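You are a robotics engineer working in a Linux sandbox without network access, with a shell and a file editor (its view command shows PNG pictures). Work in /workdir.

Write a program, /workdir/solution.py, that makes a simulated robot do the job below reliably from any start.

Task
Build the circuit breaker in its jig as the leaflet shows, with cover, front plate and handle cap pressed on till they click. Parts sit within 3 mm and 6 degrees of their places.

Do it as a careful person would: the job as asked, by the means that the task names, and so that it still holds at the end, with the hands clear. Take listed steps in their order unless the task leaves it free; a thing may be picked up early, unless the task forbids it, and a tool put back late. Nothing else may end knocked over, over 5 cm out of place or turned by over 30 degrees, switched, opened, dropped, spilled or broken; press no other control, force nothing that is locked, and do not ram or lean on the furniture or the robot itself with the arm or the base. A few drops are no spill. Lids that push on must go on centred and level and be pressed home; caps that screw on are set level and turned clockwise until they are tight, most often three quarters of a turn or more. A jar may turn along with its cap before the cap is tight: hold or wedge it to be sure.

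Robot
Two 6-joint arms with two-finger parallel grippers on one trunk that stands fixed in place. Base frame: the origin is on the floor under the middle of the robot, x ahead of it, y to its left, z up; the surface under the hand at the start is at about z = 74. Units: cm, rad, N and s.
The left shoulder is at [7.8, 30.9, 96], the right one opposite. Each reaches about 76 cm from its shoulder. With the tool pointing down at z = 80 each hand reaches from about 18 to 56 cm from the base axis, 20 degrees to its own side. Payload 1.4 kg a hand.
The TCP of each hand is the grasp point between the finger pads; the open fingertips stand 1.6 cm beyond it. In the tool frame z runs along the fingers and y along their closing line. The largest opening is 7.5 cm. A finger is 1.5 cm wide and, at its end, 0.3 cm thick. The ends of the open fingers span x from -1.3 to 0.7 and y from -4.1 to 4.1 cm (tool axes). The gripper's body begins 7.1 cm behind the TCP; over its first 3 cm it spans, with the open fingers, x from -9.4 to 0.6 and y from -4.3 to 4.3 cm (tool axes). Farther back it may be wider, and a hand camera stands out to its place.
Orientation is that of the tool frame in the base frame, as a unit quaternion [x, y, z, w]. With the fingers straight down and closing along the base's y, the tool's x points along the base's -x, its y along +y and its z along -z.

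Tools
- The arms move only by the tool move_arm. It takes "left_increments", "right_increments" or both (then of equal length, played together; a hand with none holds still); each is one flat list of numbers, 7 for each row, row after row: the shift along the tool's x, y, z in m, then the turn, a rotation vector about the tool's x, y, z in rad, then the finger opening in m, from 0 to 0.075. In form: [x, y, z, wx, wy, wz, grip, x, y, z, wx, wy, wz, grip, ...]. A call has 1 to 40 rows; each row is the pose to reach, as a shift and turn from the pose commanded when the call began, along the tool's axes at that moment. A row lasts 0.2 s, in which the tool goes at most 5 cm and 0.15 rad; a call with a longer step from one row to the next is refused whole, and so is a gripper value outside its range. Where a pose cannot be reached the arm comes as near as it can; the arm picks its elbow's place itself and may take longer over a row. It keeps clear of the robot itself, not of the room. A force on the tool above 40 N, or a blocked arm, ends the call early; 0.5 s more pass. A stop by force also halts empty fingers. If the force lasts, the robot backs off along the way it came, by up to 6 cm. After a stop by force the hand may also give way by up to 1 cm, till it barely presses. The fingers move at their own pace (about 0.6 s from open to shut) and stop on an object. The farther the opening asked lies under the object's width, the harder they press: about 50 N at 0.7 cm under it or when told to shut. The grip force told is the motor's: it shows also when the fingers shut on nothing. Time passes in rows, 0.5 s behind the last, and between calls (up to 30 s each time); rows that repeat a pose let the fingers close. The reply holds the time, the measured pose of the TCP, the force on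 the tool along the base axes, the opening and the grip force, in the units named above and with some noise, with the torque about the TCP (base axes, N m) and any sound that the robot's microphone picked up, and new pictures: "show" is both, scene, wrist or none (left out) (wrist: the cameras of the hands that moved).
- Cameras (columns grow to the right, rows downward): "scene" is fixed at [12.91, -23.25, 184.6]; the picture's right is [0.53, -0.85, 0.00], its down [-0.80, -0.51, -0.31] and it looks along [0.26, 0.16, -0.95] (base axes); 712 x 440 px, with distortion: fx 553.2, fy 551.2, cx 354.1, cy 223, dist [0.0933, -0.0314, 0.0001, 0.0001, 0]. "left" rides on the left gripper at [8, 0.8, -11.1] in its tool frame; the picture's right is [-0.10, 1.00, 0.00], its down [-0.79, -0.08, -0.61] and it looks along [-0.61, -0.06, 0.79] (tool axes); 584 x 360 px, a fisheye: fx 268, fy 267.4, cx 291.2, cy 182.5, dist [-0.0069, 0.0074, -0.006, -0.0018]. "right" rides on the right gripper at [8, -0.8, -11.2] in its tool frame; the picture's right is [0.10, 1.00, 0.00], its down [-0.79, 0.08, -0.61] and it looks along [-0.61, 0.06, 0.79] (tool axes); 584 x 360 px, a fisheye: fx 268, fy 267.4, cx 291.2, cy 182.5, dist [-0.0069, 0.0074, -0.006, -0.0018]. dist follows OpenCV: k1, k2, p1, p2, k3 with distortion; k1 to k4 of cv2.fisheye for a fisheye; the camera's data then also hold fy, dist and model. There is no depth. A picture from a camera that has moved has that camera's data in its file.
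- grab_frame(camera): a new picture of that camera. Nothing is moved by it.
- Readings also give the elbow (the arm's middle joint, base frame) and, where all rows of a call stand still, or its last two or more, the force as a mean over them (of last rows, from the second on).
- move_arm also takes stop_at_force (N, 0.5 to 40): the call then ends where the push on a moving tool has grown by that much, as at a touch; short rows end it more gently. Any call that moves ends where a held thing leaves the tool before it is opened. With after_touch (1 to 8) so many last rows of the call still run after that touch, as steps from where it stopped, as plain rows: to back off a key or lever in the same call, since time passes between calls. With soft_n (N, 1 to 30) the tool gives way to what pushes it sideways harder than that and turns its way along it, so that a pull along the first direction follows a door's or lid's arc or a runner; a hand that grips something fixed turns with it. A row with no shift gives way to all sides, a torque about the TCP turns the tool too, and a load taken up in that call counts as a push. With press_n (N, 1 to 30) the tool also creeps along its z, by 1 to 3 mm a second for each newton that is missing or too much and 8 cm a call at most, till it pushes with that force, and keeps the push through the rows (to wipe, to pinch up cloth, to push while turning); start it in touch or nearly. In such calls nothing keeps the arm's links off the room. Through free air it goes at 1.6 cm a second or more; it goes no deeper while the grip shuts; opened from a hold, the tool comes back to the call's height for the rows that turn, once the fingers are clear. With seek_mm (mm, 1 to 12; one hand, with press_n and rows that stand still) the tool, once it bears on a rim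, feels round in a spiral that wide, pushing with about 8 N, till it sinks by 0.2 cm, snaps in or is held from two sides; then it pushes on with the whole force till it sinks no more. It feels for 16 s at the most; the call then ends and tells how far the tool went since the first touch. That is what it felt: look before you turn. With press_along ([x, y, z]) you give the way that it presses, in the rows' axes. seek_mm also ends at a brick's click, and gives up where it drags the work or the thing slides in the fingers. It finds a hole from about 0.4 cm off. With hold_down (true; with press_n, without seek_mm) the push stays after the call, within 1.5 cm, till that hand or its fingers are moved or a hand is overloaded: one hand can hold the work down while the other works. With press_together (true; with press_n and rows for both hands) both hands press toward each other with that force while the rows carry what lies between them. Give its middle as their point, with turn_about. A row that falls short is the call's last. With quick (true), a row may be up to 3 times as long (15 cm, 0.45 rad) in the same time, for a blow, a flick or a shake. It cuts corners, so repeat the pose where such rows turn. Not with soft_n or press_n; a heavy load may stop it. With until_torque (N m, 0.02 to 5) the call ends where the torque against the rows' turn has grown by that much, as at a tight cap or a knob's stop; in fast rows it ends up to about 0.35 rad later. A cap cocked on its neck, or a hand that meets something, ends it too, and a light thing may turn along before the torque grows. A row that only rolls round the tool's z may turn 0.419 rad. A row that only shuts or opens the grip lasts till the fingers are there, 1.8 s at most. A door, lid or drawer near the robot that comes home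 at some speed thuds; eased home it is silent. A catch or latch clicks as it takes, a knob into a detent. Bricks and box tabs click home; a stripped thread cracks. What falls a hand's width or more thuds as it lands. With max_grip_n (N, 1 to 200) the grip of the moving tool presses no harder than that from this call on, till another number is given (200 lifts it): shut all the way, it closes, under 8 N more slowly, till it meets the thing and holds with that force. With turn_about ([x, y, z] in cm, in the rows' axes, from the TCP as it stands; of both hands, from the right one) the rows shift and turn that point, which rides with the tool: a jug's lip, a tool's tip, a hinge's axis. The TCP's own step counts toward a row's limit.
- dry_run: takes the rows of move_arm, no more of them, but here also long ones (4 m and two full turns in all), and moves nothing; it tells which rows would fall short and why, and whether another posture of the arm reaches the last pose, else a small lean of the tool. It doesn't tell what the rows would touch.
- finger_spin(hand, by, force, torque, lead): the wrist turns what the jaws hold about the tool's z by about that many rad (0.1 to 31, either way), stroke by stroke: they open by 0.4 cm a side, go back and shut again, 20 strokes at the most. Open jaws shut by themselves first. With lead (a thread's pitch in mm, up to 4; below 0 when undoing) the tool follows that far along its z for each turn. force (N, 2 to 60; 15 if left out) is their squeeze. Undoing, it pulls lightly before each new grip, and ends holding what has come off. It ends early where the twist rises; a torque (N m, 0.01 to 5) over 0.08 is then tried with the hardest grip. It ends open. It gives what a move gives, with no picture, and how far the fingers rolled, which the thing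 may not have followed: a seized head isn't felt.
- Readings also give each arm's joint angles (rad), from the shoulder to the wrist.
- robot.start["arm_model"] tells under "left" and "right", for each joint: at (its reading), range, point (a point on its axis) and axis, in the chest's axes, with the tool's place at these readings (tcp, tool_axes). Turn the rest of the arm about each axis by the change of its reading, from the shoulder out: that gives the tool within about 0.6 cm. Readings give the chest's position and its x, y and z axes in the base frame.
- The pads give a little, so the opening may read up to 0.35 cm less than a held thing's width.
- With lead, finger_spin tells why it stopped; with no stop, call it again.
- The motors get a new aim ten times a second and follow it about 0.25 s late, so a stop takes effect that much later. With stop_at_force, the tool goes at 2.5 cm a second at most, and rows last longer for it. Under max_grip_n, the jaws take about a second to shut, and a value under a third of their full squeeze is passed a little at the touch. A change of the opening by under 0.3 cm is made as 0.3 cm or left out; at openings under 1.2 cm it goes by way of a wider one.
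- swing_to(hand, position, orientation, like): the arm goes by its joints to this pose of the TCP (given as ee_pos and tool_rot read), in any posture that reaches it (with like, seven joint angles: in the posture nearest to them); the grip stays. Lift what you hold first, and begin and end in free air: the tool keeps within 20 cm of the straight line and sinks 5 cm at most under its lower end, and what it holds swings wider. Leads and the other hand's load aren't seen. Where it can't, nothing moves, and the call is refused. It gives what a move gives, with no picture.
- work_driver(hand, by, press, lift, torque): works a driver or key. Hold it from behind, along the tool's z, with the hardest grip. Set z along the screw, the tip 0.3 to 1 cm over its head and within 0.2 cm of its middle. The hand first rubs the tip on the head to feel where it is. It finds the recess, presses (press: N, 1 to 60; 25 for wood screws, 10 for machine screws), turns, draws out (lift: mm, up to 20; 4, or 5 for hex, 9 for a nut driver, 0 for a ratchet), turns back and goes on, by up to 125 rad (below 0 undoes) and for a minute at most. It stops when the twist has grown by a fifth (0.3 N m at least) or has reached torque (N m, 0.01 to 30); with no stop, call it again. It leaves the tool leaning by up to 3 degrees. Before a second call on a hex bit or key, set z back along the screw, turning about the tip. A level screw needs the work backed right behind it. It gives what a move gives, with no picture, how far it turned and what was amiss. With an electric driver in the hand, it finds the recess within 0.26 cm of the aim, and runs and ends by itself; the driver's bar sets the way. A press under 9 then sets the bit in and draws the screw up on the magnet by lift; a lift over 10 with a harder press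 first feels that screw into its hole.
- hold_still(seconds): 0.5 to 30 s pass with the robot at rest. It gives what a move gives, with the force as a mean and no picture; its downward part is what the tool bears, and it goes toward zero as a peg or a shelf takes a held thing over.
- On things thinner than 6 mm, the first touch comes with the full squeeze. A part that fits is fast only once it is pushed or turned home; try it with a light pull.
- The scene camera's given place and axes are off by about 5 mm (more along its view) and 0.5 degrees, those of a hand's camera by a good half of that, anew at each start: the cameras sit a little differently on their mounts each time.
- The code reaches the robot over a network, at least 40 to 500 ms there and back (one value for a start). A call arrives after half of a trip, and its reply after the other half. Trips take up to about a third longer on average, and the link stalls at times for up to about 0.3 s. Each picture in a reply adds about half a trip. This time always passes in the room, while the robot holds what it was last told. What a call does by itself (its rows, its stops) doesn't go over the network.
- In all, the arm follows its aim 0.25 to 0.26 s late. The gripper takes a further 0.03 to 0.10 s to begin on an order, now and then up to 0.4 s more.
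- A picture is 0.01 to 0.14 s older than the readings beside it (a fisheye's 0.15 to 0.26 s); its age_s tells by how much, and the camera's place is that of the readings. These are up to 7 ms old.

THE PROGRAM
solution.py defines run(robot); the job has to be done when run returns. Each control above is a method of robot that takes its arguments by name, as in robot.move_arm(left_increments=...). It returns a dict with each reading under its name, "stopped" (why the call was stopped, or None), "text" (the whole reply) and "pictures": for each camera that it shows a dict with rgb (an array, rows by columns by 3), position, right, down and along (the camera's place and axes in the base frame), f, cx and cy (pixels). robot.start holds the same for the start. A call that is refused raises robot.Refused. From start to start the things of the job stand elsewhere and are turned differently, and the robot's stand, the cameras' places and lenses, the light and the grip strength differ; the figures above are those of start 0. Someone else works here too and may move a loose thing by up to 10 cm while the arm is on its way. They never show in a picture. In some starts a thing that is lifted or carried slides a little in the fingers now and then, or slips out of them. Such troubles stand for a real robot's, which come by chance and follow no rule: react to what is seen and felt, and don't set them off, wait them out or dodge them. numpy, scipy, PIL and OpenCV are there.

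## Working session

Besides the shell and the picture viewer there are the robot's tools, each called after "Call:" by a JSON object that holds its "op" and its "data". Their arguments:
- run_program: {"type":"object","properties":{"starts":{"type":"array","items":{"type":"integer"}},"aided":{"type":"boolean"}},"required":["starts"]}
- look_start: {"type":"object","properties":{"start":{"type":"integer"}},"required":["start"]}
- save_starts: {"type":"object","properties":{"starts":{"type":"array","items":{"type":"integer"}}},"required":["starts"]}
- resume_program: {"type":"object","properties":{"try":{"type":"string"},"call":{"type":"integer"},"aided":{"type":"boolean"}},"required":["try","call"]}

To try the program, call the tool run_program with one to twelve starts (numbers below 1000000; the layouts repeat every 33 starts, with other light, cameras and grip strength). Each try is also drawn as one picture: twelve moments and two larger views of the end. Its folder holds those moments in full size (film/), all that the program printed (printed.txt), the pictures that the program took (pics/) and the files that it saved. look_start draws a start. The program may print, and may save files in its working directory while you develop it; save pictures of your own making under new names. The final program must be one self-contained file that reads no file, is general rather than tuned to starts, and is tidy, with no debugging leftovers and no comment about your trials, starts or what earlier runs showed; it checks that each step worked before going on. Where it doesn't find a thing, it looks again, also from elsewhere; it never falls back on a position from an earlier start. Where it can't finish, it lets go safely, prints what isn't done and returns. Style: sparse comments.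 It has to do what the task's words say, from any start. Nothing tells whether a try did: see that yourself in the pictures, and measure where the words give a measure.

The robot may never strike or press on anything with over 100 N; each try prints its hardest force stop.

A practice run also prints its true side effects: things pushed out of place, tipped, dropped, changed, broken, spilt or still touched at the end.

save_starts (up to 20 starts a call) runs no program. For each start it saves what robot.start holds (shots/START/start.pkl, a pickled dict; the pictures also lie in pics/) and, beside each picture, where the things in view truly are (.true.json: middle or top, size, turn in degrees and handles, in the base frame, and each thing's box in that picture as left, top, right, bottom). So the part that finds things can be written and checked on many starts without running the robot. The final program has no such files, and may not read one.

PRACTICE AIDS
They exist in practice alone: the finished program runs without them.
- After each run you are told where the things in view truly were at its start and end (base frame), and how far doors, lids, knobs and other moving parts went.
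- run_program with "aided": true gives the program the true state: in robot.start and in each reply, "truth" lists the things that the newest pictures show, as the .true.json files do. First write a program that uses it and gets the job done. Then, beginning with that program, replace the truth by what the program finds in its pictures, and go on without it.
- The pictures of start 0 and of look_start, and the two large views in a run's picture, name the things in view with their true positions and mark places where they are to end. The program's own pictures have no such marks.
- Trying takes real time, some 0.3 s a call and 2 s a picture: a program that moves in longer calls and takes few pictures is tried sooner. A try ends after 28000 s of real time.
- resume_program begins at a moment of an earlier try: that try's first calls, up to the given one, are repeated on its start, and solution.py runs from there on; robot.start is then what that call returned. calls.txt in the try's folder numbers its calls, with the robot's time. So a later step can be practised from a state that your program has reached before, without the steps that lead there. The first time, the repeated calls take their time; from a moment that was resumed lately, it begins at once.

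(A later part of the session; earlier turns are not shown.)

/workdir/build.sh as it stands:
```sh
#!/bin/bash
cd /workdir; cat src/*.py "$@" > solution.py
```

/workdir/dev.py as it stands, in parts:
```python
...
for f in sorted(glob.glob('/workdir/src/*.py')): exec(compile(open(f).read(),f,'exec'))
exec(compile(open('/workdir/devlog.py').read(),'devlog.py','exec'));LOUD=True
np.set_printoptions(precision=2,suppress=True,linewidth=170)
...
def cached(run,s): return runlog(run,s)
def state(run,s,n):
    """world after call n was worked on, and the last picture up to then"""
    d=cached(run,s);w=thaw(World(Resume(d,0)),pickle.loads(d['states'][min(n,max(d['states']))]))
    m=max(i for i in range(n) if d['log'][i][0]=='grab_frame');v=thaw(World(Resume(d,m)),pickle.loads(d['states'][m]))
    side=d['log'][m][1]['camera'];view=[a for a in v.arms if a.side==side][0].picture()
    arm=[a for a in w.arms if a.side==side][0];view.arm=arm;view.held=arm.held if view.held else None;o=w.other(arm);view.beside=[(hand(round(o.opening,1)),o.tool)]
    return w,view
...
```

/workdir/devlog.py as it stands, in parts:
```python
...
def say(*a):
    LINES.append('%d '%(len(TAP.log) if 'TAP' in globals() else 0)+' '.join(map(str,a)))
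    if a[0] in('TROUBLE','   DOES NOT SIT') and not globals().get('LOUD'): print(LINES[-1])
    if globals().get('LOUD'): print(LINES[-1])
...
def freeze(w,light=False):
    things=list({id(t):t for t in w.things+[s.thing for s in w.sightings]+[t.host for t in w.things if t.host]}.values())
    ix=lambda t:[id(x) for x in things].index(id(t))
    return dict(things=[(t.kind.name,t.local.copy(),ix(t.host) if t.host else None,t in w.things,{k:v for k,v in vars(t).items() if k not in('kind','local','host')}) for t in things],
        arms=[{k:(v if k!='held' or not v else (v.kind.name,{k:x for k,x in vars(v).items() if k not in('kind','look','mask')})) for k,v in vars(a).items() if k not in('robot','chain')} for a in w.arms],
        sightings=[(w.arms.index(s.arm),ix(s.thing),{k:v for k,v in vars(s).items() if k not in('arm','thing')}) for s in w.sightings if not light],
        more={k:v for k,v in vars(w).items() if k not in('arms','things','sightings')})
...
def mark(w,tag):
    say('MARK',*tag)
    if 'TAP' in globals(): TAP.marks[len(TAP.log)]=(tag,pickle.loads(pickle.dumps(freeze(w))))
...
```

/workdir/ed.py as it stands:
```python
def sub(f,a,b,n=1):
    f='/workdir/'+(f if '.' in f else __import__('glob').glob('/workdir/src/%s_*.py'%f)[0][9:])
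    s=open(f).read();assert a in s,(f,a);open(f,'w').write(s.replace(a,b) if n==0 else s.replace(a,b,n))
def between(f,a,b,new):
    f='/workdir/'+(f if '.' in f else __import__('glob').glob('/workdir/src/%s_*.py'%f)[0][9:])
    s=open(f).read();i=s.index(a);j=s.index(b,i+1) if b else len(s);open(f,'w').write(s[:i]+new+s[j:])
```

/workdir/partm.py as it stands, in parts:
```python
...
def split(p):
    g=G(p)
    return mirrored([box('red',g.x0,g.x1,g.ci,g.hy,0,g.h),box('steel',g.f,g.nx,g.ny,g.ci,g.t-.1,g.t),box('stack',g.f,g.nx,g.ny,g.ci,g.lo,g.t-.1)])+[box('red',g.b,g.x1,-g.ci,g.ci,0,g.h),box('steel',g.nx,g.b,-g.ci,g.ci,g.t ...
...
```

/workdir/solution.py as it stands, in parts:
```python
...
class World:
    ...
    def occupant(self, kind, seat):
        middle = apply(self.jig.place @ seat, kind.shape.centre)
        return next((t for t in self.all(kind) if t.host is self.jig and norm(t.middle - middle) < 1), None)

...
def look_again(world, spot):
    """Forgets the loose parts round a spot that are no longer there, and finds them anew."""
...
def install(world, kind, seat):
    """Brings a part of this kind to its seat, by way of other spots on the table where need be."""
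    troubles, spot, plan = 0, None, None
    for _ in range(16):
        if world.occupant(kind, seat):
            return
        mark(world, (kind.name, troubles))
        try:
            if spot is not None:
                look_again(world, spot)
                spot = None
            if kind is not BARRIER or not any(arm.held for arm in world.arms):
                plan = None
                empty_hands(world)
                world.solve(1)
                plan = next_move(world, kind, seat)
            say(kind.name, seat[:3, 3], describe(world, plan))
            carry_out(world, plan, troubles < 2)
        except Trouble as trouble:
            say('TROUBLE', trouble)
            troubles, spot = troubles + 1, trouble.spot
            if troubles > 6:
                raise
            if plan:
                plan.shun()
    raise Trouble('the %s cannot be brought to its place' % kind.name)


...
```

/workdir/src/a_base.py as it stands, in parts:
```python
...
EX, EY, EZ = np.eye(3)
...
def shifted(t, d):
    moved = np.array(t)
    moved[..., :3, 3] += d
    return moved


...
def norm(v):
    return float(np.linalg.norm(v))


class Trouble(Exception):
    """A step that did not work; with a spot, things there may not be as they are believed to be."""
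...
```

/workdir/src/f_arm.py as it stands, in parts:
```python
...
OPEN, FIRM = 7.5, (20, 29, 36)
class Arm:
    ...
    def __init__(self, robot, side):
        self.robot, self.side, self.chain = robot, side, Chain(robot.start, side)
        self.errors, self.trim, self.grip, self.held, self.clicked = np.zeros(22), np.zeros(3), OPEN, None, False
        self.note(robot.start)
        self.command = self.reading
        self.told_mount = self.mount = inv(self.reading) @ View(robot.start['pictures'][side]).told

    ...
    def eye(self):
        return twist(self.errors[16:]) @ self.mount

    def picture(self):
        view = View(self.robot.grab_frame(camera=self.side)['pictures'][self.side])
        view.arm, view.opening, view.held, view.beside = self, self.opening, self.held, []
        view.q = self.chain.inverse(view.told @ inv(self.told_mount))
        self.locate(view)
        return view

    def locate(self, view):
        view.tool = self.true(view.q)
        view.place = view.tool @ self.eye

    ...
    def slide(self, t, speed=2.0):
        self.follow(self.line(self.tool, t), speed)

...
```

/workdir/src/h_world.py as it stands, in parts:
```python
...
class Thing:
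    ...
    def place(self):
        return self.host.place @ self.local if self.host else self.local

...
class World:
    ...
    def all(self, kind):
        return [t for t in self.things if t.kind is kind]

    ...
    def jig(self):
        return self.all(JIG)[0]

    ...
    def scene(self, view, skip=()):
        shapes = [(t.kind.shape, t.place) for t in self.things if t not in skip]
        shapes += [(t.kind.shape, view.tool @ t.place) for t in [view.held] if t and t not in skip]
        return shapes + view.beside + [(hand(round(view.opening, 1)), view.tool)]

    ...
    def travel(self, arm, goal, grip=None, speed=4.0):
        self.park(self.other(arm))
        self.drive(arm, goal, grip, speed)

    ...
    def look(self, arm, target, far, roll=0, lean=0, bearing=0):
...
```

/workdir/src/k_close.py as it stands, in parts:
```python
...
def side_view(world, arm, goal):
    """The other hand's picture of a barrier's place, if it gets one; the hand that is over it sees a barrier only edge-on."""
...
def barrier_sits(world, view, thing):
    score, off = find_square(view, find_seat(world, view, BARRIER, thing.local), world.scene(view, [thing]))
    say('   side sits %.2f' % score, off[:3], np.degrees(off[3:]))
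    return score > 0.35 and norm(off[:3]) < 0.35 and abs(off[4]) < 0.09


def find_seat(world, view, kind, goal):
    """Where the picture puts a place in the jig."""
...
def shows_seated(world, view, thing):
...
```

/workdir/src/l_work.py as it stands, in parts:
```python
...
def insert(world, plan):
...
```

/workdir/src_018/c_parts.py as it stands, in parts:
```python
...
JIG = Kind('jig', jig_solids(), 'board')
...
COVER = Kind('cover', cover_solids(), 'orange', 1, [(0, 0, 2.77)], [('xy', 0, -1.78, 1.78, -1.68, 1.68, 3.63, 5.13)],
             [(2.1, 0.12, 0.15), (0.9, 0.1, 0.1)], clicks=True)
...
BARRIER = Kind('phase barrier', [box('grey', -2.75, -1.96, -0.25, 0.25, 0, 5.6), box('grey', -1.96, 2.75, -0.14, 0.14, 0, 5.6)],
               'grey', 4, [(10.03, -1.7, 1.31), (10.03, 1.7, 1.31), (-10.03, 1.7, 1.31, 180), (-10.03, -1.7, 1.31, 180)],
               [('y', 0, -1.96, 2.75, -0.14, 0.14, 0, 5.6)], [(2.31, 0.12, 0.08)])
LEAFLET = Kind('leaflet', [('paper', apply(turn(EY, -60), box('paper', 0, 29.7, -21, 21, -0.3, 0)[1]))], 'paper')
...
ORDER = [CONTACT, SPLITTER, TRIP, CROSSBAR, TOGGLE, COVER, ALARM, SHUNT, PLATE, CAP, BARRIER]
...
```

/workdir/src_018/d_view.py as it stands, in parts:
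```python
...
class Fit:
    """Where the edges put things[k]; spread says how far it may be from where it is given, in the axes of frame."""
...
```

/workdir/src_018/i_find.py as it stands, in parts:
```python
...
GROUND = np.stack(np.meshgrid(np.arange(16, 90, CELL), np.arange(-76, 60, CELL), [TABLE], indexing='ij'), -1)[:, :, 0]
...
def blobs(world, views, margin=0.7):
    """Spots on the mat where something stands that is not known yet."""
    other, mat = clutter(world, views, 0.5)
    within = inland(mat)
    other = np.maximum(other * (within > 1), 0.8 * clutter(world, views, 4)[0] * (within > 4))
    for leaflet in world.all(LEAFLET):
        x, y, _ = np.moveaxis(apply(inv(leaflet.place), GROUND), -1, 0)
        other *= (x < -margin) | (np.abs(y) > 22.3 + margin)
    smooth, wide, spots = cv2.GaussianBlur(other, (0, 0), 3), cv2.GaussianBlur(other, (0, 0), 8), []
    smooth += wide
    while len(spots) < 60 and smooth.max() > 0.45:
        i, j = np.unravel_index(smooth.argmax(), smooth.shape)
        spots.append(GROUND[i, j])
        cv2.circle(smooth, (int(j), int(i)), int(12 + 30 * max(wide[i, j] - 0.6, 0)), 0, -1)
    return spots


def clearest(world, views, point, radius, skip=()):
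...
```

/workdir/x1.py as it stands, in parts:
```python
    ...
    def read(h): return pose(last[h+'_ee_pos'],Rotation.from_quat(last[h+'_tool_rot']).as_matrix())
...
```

```bash
cd /workdir && cat > t26.py <<'E'
from dev import *
import dev
dev.LOUD=False
def one(a):
    run,s=a;out=[]
    for l in open('/workdir/runs/%03d_start%d/say.txt'%(run,s)):
        if '  sits ' not in l: continue
        n=int(l.split()[0]);w,v=state(run,s,n);v.beside=[]
        mine=[t for t in w.things if t.host is w.jig]
        if w.all(COVER) and w.all(COVER)[0].host: continue
        last=mine[-1];seat=find_seat(w,v,last.kind,np.eye(4));old=w.jig.local;w.jig.local=seat;o=[]
        for t in mine:
            f=Fit(v,[(t.kind.shape,t.place)]+w.scene(v,[t]),0,(0.1,0.1,0.03,0.003,0.003,0.02),(4,3,2,2))
            o.append('%s%d:%.2f/%d'%(t.kind.name[0],round(t.local[1,3]/3.4),f.score,f.seen))
        out.append('%d:%d '%(s,n)+' '.join(o))
    return '\n'.join(out)
if __name__=='__main__':
    from multiprocessing import Pool
    print('\n'.join(Pool(2).map(one,[(19,12),(19,11),(19,28),(19,4)],1)))
E
time OMP_NUM_THREADS=1 python t26.py
```

```text
12:55 f0:0.89/73
12:81 f0:0.41/40 f1:0.63/48
12:98 f0:0.84/100 f1:0.86/81 f-1:0.82/94
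12:113 f0:0.92/66 f1:0.80/115 f-1:0.83/124 s0:0.85/168
12:190 f0:0.72/78 f1:0.48/27 f-1:0.82/131 s0:0.15/128 s1:0.84/121
12:260 f0:0.69/48 f1:0.84/40 f-1:0.80/88 s0:0.05/124 s1:0.85/117 s-1:0.91/115
12:276 f0:0.96/30 f1:0.75/29 f-1:0.56/23 s0:0.23/135 s1:0.73/63 s-1:0.73/66 t0:0.78/204
12:292 f0:0.89/74 f1:0.87/62 f-1:0.90/64 s0:0.09/141 s1:0.80/144 s-1:0.85/175 t0:0.91/161 t1:0.88/150
12:308 f0:0.84/54 f1:0.76/31 f-1:0.85/64 s0:0.05/127 s1:0.83/81 s-1:0.80/145 t0:0.88/144 t1:0.76/139 t-1:0.86/166
12:325 f0:0.77/50 f1:0.94/64 f-1:0.91/35 s0:0.05/123 s1:0.83/139 s-1:0.90/20 t0:0.71/210 t1:0.81/197 t-1:0.79/78 c0:0.88/262
12:361 f0:1.00/17 f1:0.66/20 f-1:0.29/7 s0:0.15/131 s1:0.63/53 s-1:0.81/75 t0:0.76/186 t1:0.76/196 t-1:0.75/211 c0:0.90/173 t0:0.78/263
11:51 f0:0.89/114
11:100 f0:0.86/70 f1:0.92/125
11:131 f0:0.91/97 f1:0.84/131 f-1:0.91/115
11:146 f0:0.71/36 f1:0.73/122 f-1:0.71/137 s0:0.87/178
11:203 f0:0.90/39 f1:0.71/56 f-1:0.75/49 s0:0.82/143 s1:0.74/143
11:233 f0:0.74/79 f1:0.72/57 f-1:0.65/63 s0:0.91/134 s1:0.93/100 s-1:0.85/140
11:249 f0:0.59/26 f1:0.75/29 f-1:0.76/18 s0:0.77/136 s1:0.76/78 s-1:0.87/60 t0:0.86/238
11:264 f0:0.00/0 f1:0.74/36 f-1:0.60/6 s0:0.70/36 s1:0.82/146 s-1:0.00/0 t0:0.73/195 t1:0.79/193
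11:280 f0:0.35/5 f1:0.06/4 f-1:0.31/5 s0:0.72/49 s1:0.27/4 s-1:0.85/113 t0:0.80/162 t1:0.84/193 t-1:0.85/255
11:296 f0:0.74/34 f1:0.69/53 f-1:0.93/24 s0:0.68/138 s1:0.66/154 s-1:0.75/56 t0:0.68/204 t1:0.64/253 t-1:0.75/113 c0:0.87/316
11:315 f0:0.00/0 f1:0.14/10 f-1:0.00/1 s0:0.40/120 s1:0.51/43 s-1:0.56/51 t0:0.78/229 t1:0.76/210 t-1:0.71/241 c0:0.13/145 t0:0.31/277
11:317 f0:0.17/3 f1:0.13/12 f-1:0.25/10 s0:0.03/84 s1:0.07/112 s-1:0.31/135 t0:0.79/191 t1:0.78/202 t-1:0.80/153 c0:0.07/160 t0:0.13/274
11:319 f0:0.87/38 f1:0.94/23 f-1:0.80/42 s0:0.80/132 s1:0.22/138 s-1:0.81/138 t0:0.71/195 t1:0.42/171 t-1:0.72/220 c0:0.12/170 t0:0.13/250
11:321 f0:0.08/17 f1:0.84/35 f-1:0.17/5 s0:0.18/105 s1:0.83/127 s-1:0.06/99 t0:0.78/203 t1:0.77/187 t-1:0.78/187 c0:0.10/185 t0:0.08/255
11:330 f0:0.14/9 f1:0.62/24 f-1:0.47/15 s0:0.50/122 s1:0.58/54 s-1:0.73/72 t0:0.78/221 t1:0.74/203 t-1:0.73/231 c0:0.19/190 t0:0.30/262
11:332 f0:0.15/7 f1:0.79/18 f-1:0.20/11 s0:0.53/104 s1:0.75/117 s-1:0.76/140 t0:0.82/152 t1:0.79/185 t-1:0.89/120 c0:0.16/166 t0:0.18/275
11:334 f0:0.81/37 f1:0.94/25 f-1:0.79/41 s0:0.77/132 s1:0.56/136 s-1:0.80/141 t0:0.77/195 t1:0.70/171 t-1:0.73/215 c0:0.08/170 t0:0.14/248
11:336 f0:0.87/22 f1:0.88/38 f-1:0.29/19 s0:0.51/116 s1:0.82/125 s-1:0.64/108 t0:0.81/198 t1:0.80/166 t-1:0.79/184 c0:0.23/180 t0:0.12/258
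11:345 f0:0.81/9 f1:0.52/23 f-1:0.39/14 s0:0.51/124 s1:0.60/56 s-1:0.79/69 t0:0.79/194 t1:0.77/200 t-1:0.73/215 c0:0.17/198 t0:0.27/259
11:347 f0:0.22/7 f1:0.81/18 f-1:0.20/11 s0:0.56/106 s1:0.75/116 s-1:0.80/138 t0:0.82/151 t1:0.79/185 t-1:0.92/117 c0:0.28/171 t0:0.27/274
11:349 f0:0.64/40 f1:0.89/25 f-1:0.83/41 s0:0.61/135 s1:0.77/136 s-1:0.79/142 t0:0.78/197 t1:0.67/171 t-1:0.73/220 c0:0.12/191 t0:0.20/244
11:351 f0:0.80/22 f1:0.91/39 f-1:0.97/19 s0:0.63/116 s1:0.83/126 s-1:0.76/109 t0:0.79/198 t1:0.81/166 t-1:0.82/183 c0:0.13/189 t0:0.14/254
28:64 f0:0.91/117
28:116 f0:0.83/69 f1:0.92/117
28:147 f0:0.78/123 f1:0.85/112 f-1:0.92/107
28:177 f0:0.60/48 f1:0.73/117 f-1:0.77/132 s0:0.86/186
28:210 f0:0.57/61 f1:0.80/89 f-1:0.82/69 s0:0.79/139 s1:0.84/126
28:240 f0:0.74/66 f1:0.70/76 f-1:0.70/74 s0:0.94/129 s1:0.84/79 s-1:0.79/126
28:269 f0:0.62/29 f1:0.80/21 f-1:0.86/22 s0:0.79/136 s1:0.74/59 s-1:0.83/54 t0:0.87/202
28:297 f0:0.29/7 f1:0.60/22 f-1:0.56/25 s0:0.65/39 s1:0.76/154 s-1:0.52/20 t0:0.72/226 t1:0.81/223
28:325 f0:0.26/14 f1:0.00/0 f-1:0.55/43 s0:0.80/36 s1:0.00/0 s-1:0.80/142 t0:0.78/182 t1:0.85/196 t-1:0.87/222
28:344 f0:0.84/28 f1:0.51/23 f-1:0.80/40 s0:0.76/135 s1:0.70/120 s-1:0.66/157 t0:0.50/200 t1:0.52/120 t-1:0.58/240 c0:0.91/265
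28:378 f0:1.00/14 f1:0.63/17 f-1:0.05/15 s0:0.85/136 s1:0.64/78 s-1:0.68/85 t0:0.87/167 t1:0.81/195 t-1:0.74/187 c0:0.79/201 t0:0.81/258
4:64 f0:0.81/93
4:94 f0:0.82/55 f1:0.88/115
4:129 f0:0.89/108 f1:0.91/105 f-1:0.84/81
4:144 f0:0.57/50 f1:0.81/122 f-1:0.75/134 s0:0.83/203
4:174 f0:0.65/69 f1:0.67/53 f-1:0.80/88 s0:0.71/130 s1:0.76/116
4:204 f0:0.49/21 f1:0.52/21 f-1:0.70/52 s0:0.81/105 s1:0.82/100 s-1:0.68/120
4:220 f0:0.73/29 f1:0.75/27 f-1:0.76/24 s0:0.81/134 s1:0.73/60 s-1:0.80/56 t0:0.80/222
4:236 f0:0.91/73 f1:0.92/63 f-1:0.89/73 s0:0.79/145 s1:0.82/144 s-1:0.85/163 t0:0.85/165 t1:0.85/153
4:254 f0:0.00/0 f1:0.25/1 f-1:0.00/0 s0:0.87/27 s1:0.48/36 s-1:0.87/91 t0:0.71/148 t1:0.74/202 t-1:0.72/204
4:271 f0:0.71/30 f1:0.81/41 f-1:0.84/24 s0:0.68/113 s1:0.61/172 s-1:0.64/89 t0:0.56/196 t1:0.56/239 t-1:0.57/116 c0:0.91/263
4:307 f0:0.14/1 f1:0.60/12 f-1:0.25/4 s0:0.88/131 s1:0.77/118 s-1:0.79/124 t0:0.77/156 t1:0.73/153 t-1:0.81/127 c0:0.76/196 t0:0.80/265
real	0m7.799s
user	0m10.234s
sys	0m2.571s
```

```bash
cd /workdir && grep -H "slipped\|left the tool" runs/01[5-9]_*/say.txt | cut -c1-160; for d in runs/01[5-9]_*; do echo $d $(grep -c . $d/say.txt) $(grep -i "slip\|slid" $d/*.txt | grep -v say.txt | cut -c1-200 | head -3); done; ls runs/019_start4
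```

```text
runs/015_start15/say.txt:232 TROUBLE the fixed contact slipped out of the fingers
runs/015_start5/say.txt:310 TROUBLE the toggle mechanism slipped out of the fingers
runs/016_start38/say.txt:172    HEARD None stopped in row 5 (right hand): the held thing left the tool; the commanded pose is now the measured one
runs/016_start38/say.txt:172 TROUBLE the splitter pack slipped out of the fingers
runs/019_start4/say.txt:504 TROUBLE the phase barrier slipped out of the fingers
runs/015_start15 462 runs/015_start15/printed.txt:232 TROUBLE the fixed contact slipped out of the fingers runs/015_start15/say0.txt:232 TROUBLE the fixed contact slipped out of the fingers
runs/015_start26 400
runs/015_start5 415 runs/015_start5/printed.txt:310 TROUBLE the toggle mechanism slipped out of the fingers runs/015_start5/say0.txt:310 TROUBLE the toggle mechanism slipped out of the fingers
runs/015_start7 105
runs/016_start38 639 runs/016_start38/printed.txt:172 TROUBLE the splitter pack slipped out of the fingers
runs/016_start40 796
runs/016_start48 843
runs/016_start59 1002
runs/017_start13 51
runs/017_start2 81
runs/017_start5 197
runs/017_start9 42
runs/018_start13 626
runs/018_start2 93
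runs/018_start5 149
runs/018_start9 253
runs/019_start11 568
runs/019_start12 570
runs/019_start28 634
runs/019_start4 532 runs/019_start4/printed.txt:504 TROUBLE the phase barrier slipped out of the fingers
calls.txt
film
film.png
log.pkl
pics
printed.txt
say.txt
solution.py
```

```bash
cd /workdir && ./py <<'E'
import dev;dev.LOUD=False
for run,s,n in ((15,15,232),(15,5,310),(16,38,172)):
    L=open('runs/%03d_start%d/say.txt'%(run,s)).read().split('\n');i=[k for k,l in enumerate(L) if 'slipped' in l][0]
    print('\n'.join(l[:150] for l in L[i-7:i+9]));d=cached(run,s)
    for k in range(n-3,n+1):
        name,kw,r=d['log'][k]
        if name=='move_arm':
            h='left' if 'left_increments' in kw else 'right';print('   ',k+1,h,len(kw[h+'_increments'])//7,r[h+'_ee_pos'],r[h+'_opening'],r['stopped'],r.get('heard'))
    print()
E
grep -c "moved 0.[2-9]\|moved [1-9]" runs/01[69]_*/say.txt
```

```text
224    sits 0.85 [-0.042  0.119  0.009] [0.583 0.762 0.172] by size 0.40
224 MARK fixed contact 0
224 fixed contact [ 5.16 -3.4   1.31] fixe [44. 28.] Lx0/0>[38.  6.]=2.5
228    sight 1.07+0.82 [-0.206 -0.268  0.147] -0.9
229    at [ 0.106  0.063 -0.103] [-0.214 -0.234 -0.046] [-0.3  0.6  1.2]
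230    grip 1.42 of 1.48
231    held 0.85 [0.039 0.069 0.053] [-0.034 -0.251 -0.155] bias 0.10
232 TROUBLE the fixed contact slipped out of the fingers
238    still there? handle cap [38.373 25.418 75.09 ] 1.55
238    looked again; missing []
238 MARK fixed contact 1
238 fixed contact [ 5.16 -3.4   1.31] fixe [41. 26.] Lx0/0>[51. 38.]=5.0
241    sight 0.93+0.73 [ 0.094 -0.319 -0.081] -0.4
242    at [ 0.032 -0.106 -0.056] [ 0.221 -0.175 -0.051] [1.3 0.2 1. ]
243    grip 1.44 of 1.48
244    held 0.84 [-0.017  0.018  0.044] [-0.038 -0.19   0.203] bias 0.11
    230 left 2 [46.77, 25.82, 76.79] 1.42 None None
    232 left 14 [45.46, 17.72, 85.58] 0.0 stopped in row 7 (left hand): the held thing left the tool; the commanded pose is now the measured one None
    233 left 10 [42.89, 17.12, 91.39] 0.0 None None

302    sight 1.04+0.76 [-0.171  0.091  0.213] -0.3
302    examine toggle mechanism [15.508 14.369]
302 toggle mechanism [-0.28  0.    1.31] togg [28. 20.] Ry20/20=1.5
306    sight 0.80+0.70 [-0.062 -0.032  0.193] 0.0
307    at [-0.321 -0.185 -0.48 ] [ 0.049 -0.608 -0.005] [-0.6  0.3  1.4]
308    grip 2.91 of 2.96
309    held 0.64 [-0.205  0.027  0.053] [-0.217  0.04   0.166] bias 0.49
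310 TROUBLE the toggle mechanism slipped out of the fingers
317    looked again; missing []
317 MARK toggle mechanism 3
319    sight 1.08+0.82 [-0.136  0.009  0.202] -0.3
319    sight 0.99+0.76 [-0.138  0.088  0.226] -0.3
319    examine toggle mechanism [15.208 14.017]
319 toggle mechanism [-0.28  0.    1.31] togg [28. 19.] Ry20/20=1.4
323    sight 0.76+0.68 [-0.069 -0.07   0.212] 0.1
324    at [ 0.04  -0.089 -0.018] [ 0.239  0.006 -0.113] [-2.2 -4.2  0.8]
    308 right 2 [27.14, 21.38, 79.62] 2.91 None None
    310 right 19 [29.68, 19.7, 88.57] 0.0 stopped in row 5 (right hand): the held thing left the tool; the commanded pose is now the measured one None
    311 right 29 [22.5, -56.22, 98.12] 0.0 None None

164 splitter pack [ 4.7 -3.4  1.8] spli [40.  2.] Rx0/0d0.3=2.1
167    rehearsed [0.03 0.05 0.24]
168    sight 0.98+0.94 [-0.05  0.22  0.01] 0.2
169    at [-0.08 -0.1   0.13] [ 0.06  0.02 -0.07] [-0.9 -0.4  0.7]
170    grip 2.52 of 2.58
171    held 0.81 [-0.06  0.02  0.04] [-0.01  0.24  0.04] bias -0.05
172    HEARD None stopped in row 5 (right hand): the held thing left the tool; the commanded pose is now the measured one
172 TROUBLE the splitter pack slipped out of the fingers
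172 MARK splitter pack 1
179    still there? contact crossbar [32.   -4.9  75.25] 1.81
179    looked again; missing []
179 splitter pack [ 4.7 -3.4  1.8] spli [38. -2.] Ly40/36>[41. -6.]=4.4
181    rehearsed [ 0.22 -0.27  0.48]
182    sight 0.71+0.90 [ 0.08 -0.07  0.01] 0.1
183    at [ 0.04 -0.14 -0.1 ] [ 0.23  0.32 -0.37] [-0.6  0.   1.4]
184    grip 2.89 of 3.02
    170 right 2 [41.16, 3.65, 78.39] 2.52 None None
    172 right 24 [41.24, 1.97, 86.48] 0.0 stopped in row 5 (right hand): the held thing left the tool; the commanded pose is now the measured one None
    173 right 22 [21.75, -56.58, 97.92] 0.0 None None

runs/016_start38/say.txt:2
runs/016_start40/say.txt:7
runs/016_start48/say.txt:3
runs/016_start59/say.txt:1
runs/019_start11/say.txt:1
runs/019_start12/say.txt:0
runs/019_start28/say.txt:0
runs/019_start4/say.txt:0
```

```bash
cd /workdir && python - <<'E'
from ed import *
between('k','def sits(world',None,'''def seen_seated(world, arm, thing):
    return any(shows_seated(world, view, thing) for bearing in (0, 70, -70) for view in world.look(arm, thing.middle, 20, 0, 20, bearing)
               if clearest(world, [view], thing.middle + EZ * thing.kind.shape.centre[2], 1, [thing]))


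def sits(world, arm, thing):
    """Whether a part that was let go sits in its place, as seen from over it or else from farther off; if not, the hand comes back."""
    back, side = arm.tool, thing.kind is BARRIER and side_view(world, arm, thing.local)
    if (barrier_sits(world, side, thing) if side else shows_seated(world, arm.picture(), thing)) or seen_seated(world, arm, thing):
        return True
    world.travel(arm, shifted(back, EZ * 2))
    arm.slide(back)
    return False


def check_neighbours(world, arm):
    """Forgets the parts that were fitted before and have come out of their places."""
    view = arm.picture()
    jig = find_seat(world, view, JIG, np.eye(4))
    for thing in [t for t in world.things if t.host is world.jig]:
        fit = Fit(view, [(thing.kind.shape, jig @ thing.local)] + world.scene(view, [thing]), 0,
                  (0.1, 0.1, 0.03, 0.003, 0.003, 0.02), (4, 3, 2, 2))
        if fit.seen > 60 and fit.score < 0.3:
            say('   GONE?', thing.kind.name, thing.local[:3, 3], '%.2f %d' % (fit.score, fit.seen))
            if not seen_seated(world, arm, thing):
                world.things.remove(thing)
                raise Trouble('a %s has come out of its place' % thing.kind.name, thing.middle)
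''')
E
grep -n "def insert" -A28 src/l_work.py | head -5
```

```text
211:def insert(world, plan):
212-    arm, kind = plan.arm, plan.thing.kind
213-    for again in (True, True, False):
214-        feel_in(world, plan)
215-        if kind.clicks and not arm.clicked:
```

```bash
cd /workdir && python - <<'E'
from ed import *
sub('k','''def check_neighbours(world, arm):
    """Forgets the parts that were fitted before and have come out of their places."""
    view = arm.picture()
    jig = find_seat(world, view, JIG, np.eye(4))
    for thing in [t for t in world.things if t.host is world.jig]:''','''def check_neighbours(world, arm):
    """Forgets a part that was fitted before and has come out of its place."""
    view = arm.latest
    jig = find_seat(world, view, JIG, np.eye(4))
    for thing in [t for t in world.things[:-1] if t.host is world.jig]:''')
sub('f','''        self.locate(view)
        return view
''','''        self.locate(view)
        self.latest = view
        return view
''')
sub('f',"self.errors, self.trim, self.grip, self.held, self.clicked = np.zeros(22), np.zeros(3), OPEN, None, False",
"self.errors, self.trim, self.grip = np.zeros(22), np.zeros(3), OPEN\n        self.held, self.latest, self.clicked = None, None, False")
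sub('l','''    if kind.clicks and not arm.clicked:
        world.doubts.append('the %s was not heard to click' % kind.name)
''','''    if kind.clicks and not arm.clicked:
        world.doubts.append('the %s was not heard to click' % kind.name)
''')
sub('l','''        insert(world, plan)


def install''','''        insert(world, plan)
        if plan.thing.kind in ORDER[:ORDER.index(COVER)]:
            check_neighbours(world, plan.arm)


def install''')
sub('i','''    for leaflet in world.all(LEAFLET):
        x, y, _''','''    other *= np.min([np.linalg.norm((GROUND - arm.chain.base)[..., :2], axis=2) for arm in world.arms], 0) < 78
    for leaflet in world.all(LEAFLET):
        x, y, _''')
sub('devlog.py',"if k not in('robot','chain')","if k not in('robot','chain','latest')")
E
grep -n "def install" -A32 src/l_work.py | sed -n 1,8p
```

```text
270:def install(world, kind, seat):
271-    """Brings a part of this kind to its seat, by way of other spots on the table where need be."""
272-    troubles, spot, plan = 0, None, None
273-    for _ in range(16):
274-        if world.occupant(kind, seat):
275-            return
276-        mark(world, (kind.name, troubles))
277-        try:
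```

```bash
cd /workdir && python - <<'E'
from ed import *
sub('l','''        if world.occupant(kind, seat):
            return
        mark(world, (kind.name, troubles))
        try:
            if spot is not None:
                look_again(world, spot)
                spot = None
''','''        try:
            if spot is not None:
                look_again(world, spot)
                spot = None
            if world.occupant(kind, seat):
                return
            mark(world, (kind.name, troubles))
''')
E
./build.sh devlog.py && python -c "import ast;ast.parse(open('solution.py').read())" && rm -rf src_020 && cp -r src src_020 && ./py <<'E'
import dev;dev.LOUD=True
w,v=state(19,12,190);v.beside=[];v.arm.latest=v
try: check_neighbours(w,v.arm)
except BaseException as e: print(repr(e))
w,v=state(19,28,378);v.beside=[];v.arm.latest=v
check_neighbours(w,v.arm)
E
df -h /workdir | tail -1; du -sh runs
```

```text
0    jig 0.81 1256 [ 0.02 -0.1   0.12] [-0.26  0.15 -0.03]
0    GONE? splitter pack [4.71 0.02 1.8 ] 0.16 128
AssertionError((3, 'grab_frame', 'move_arm'))
0    jig 0.64 617 [ 0.03 -0.04 -0.03] [-0.19  0.06 -0.14]
/dev/vda        252G  6.5G   75G   8% /
4.9G	runs
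```

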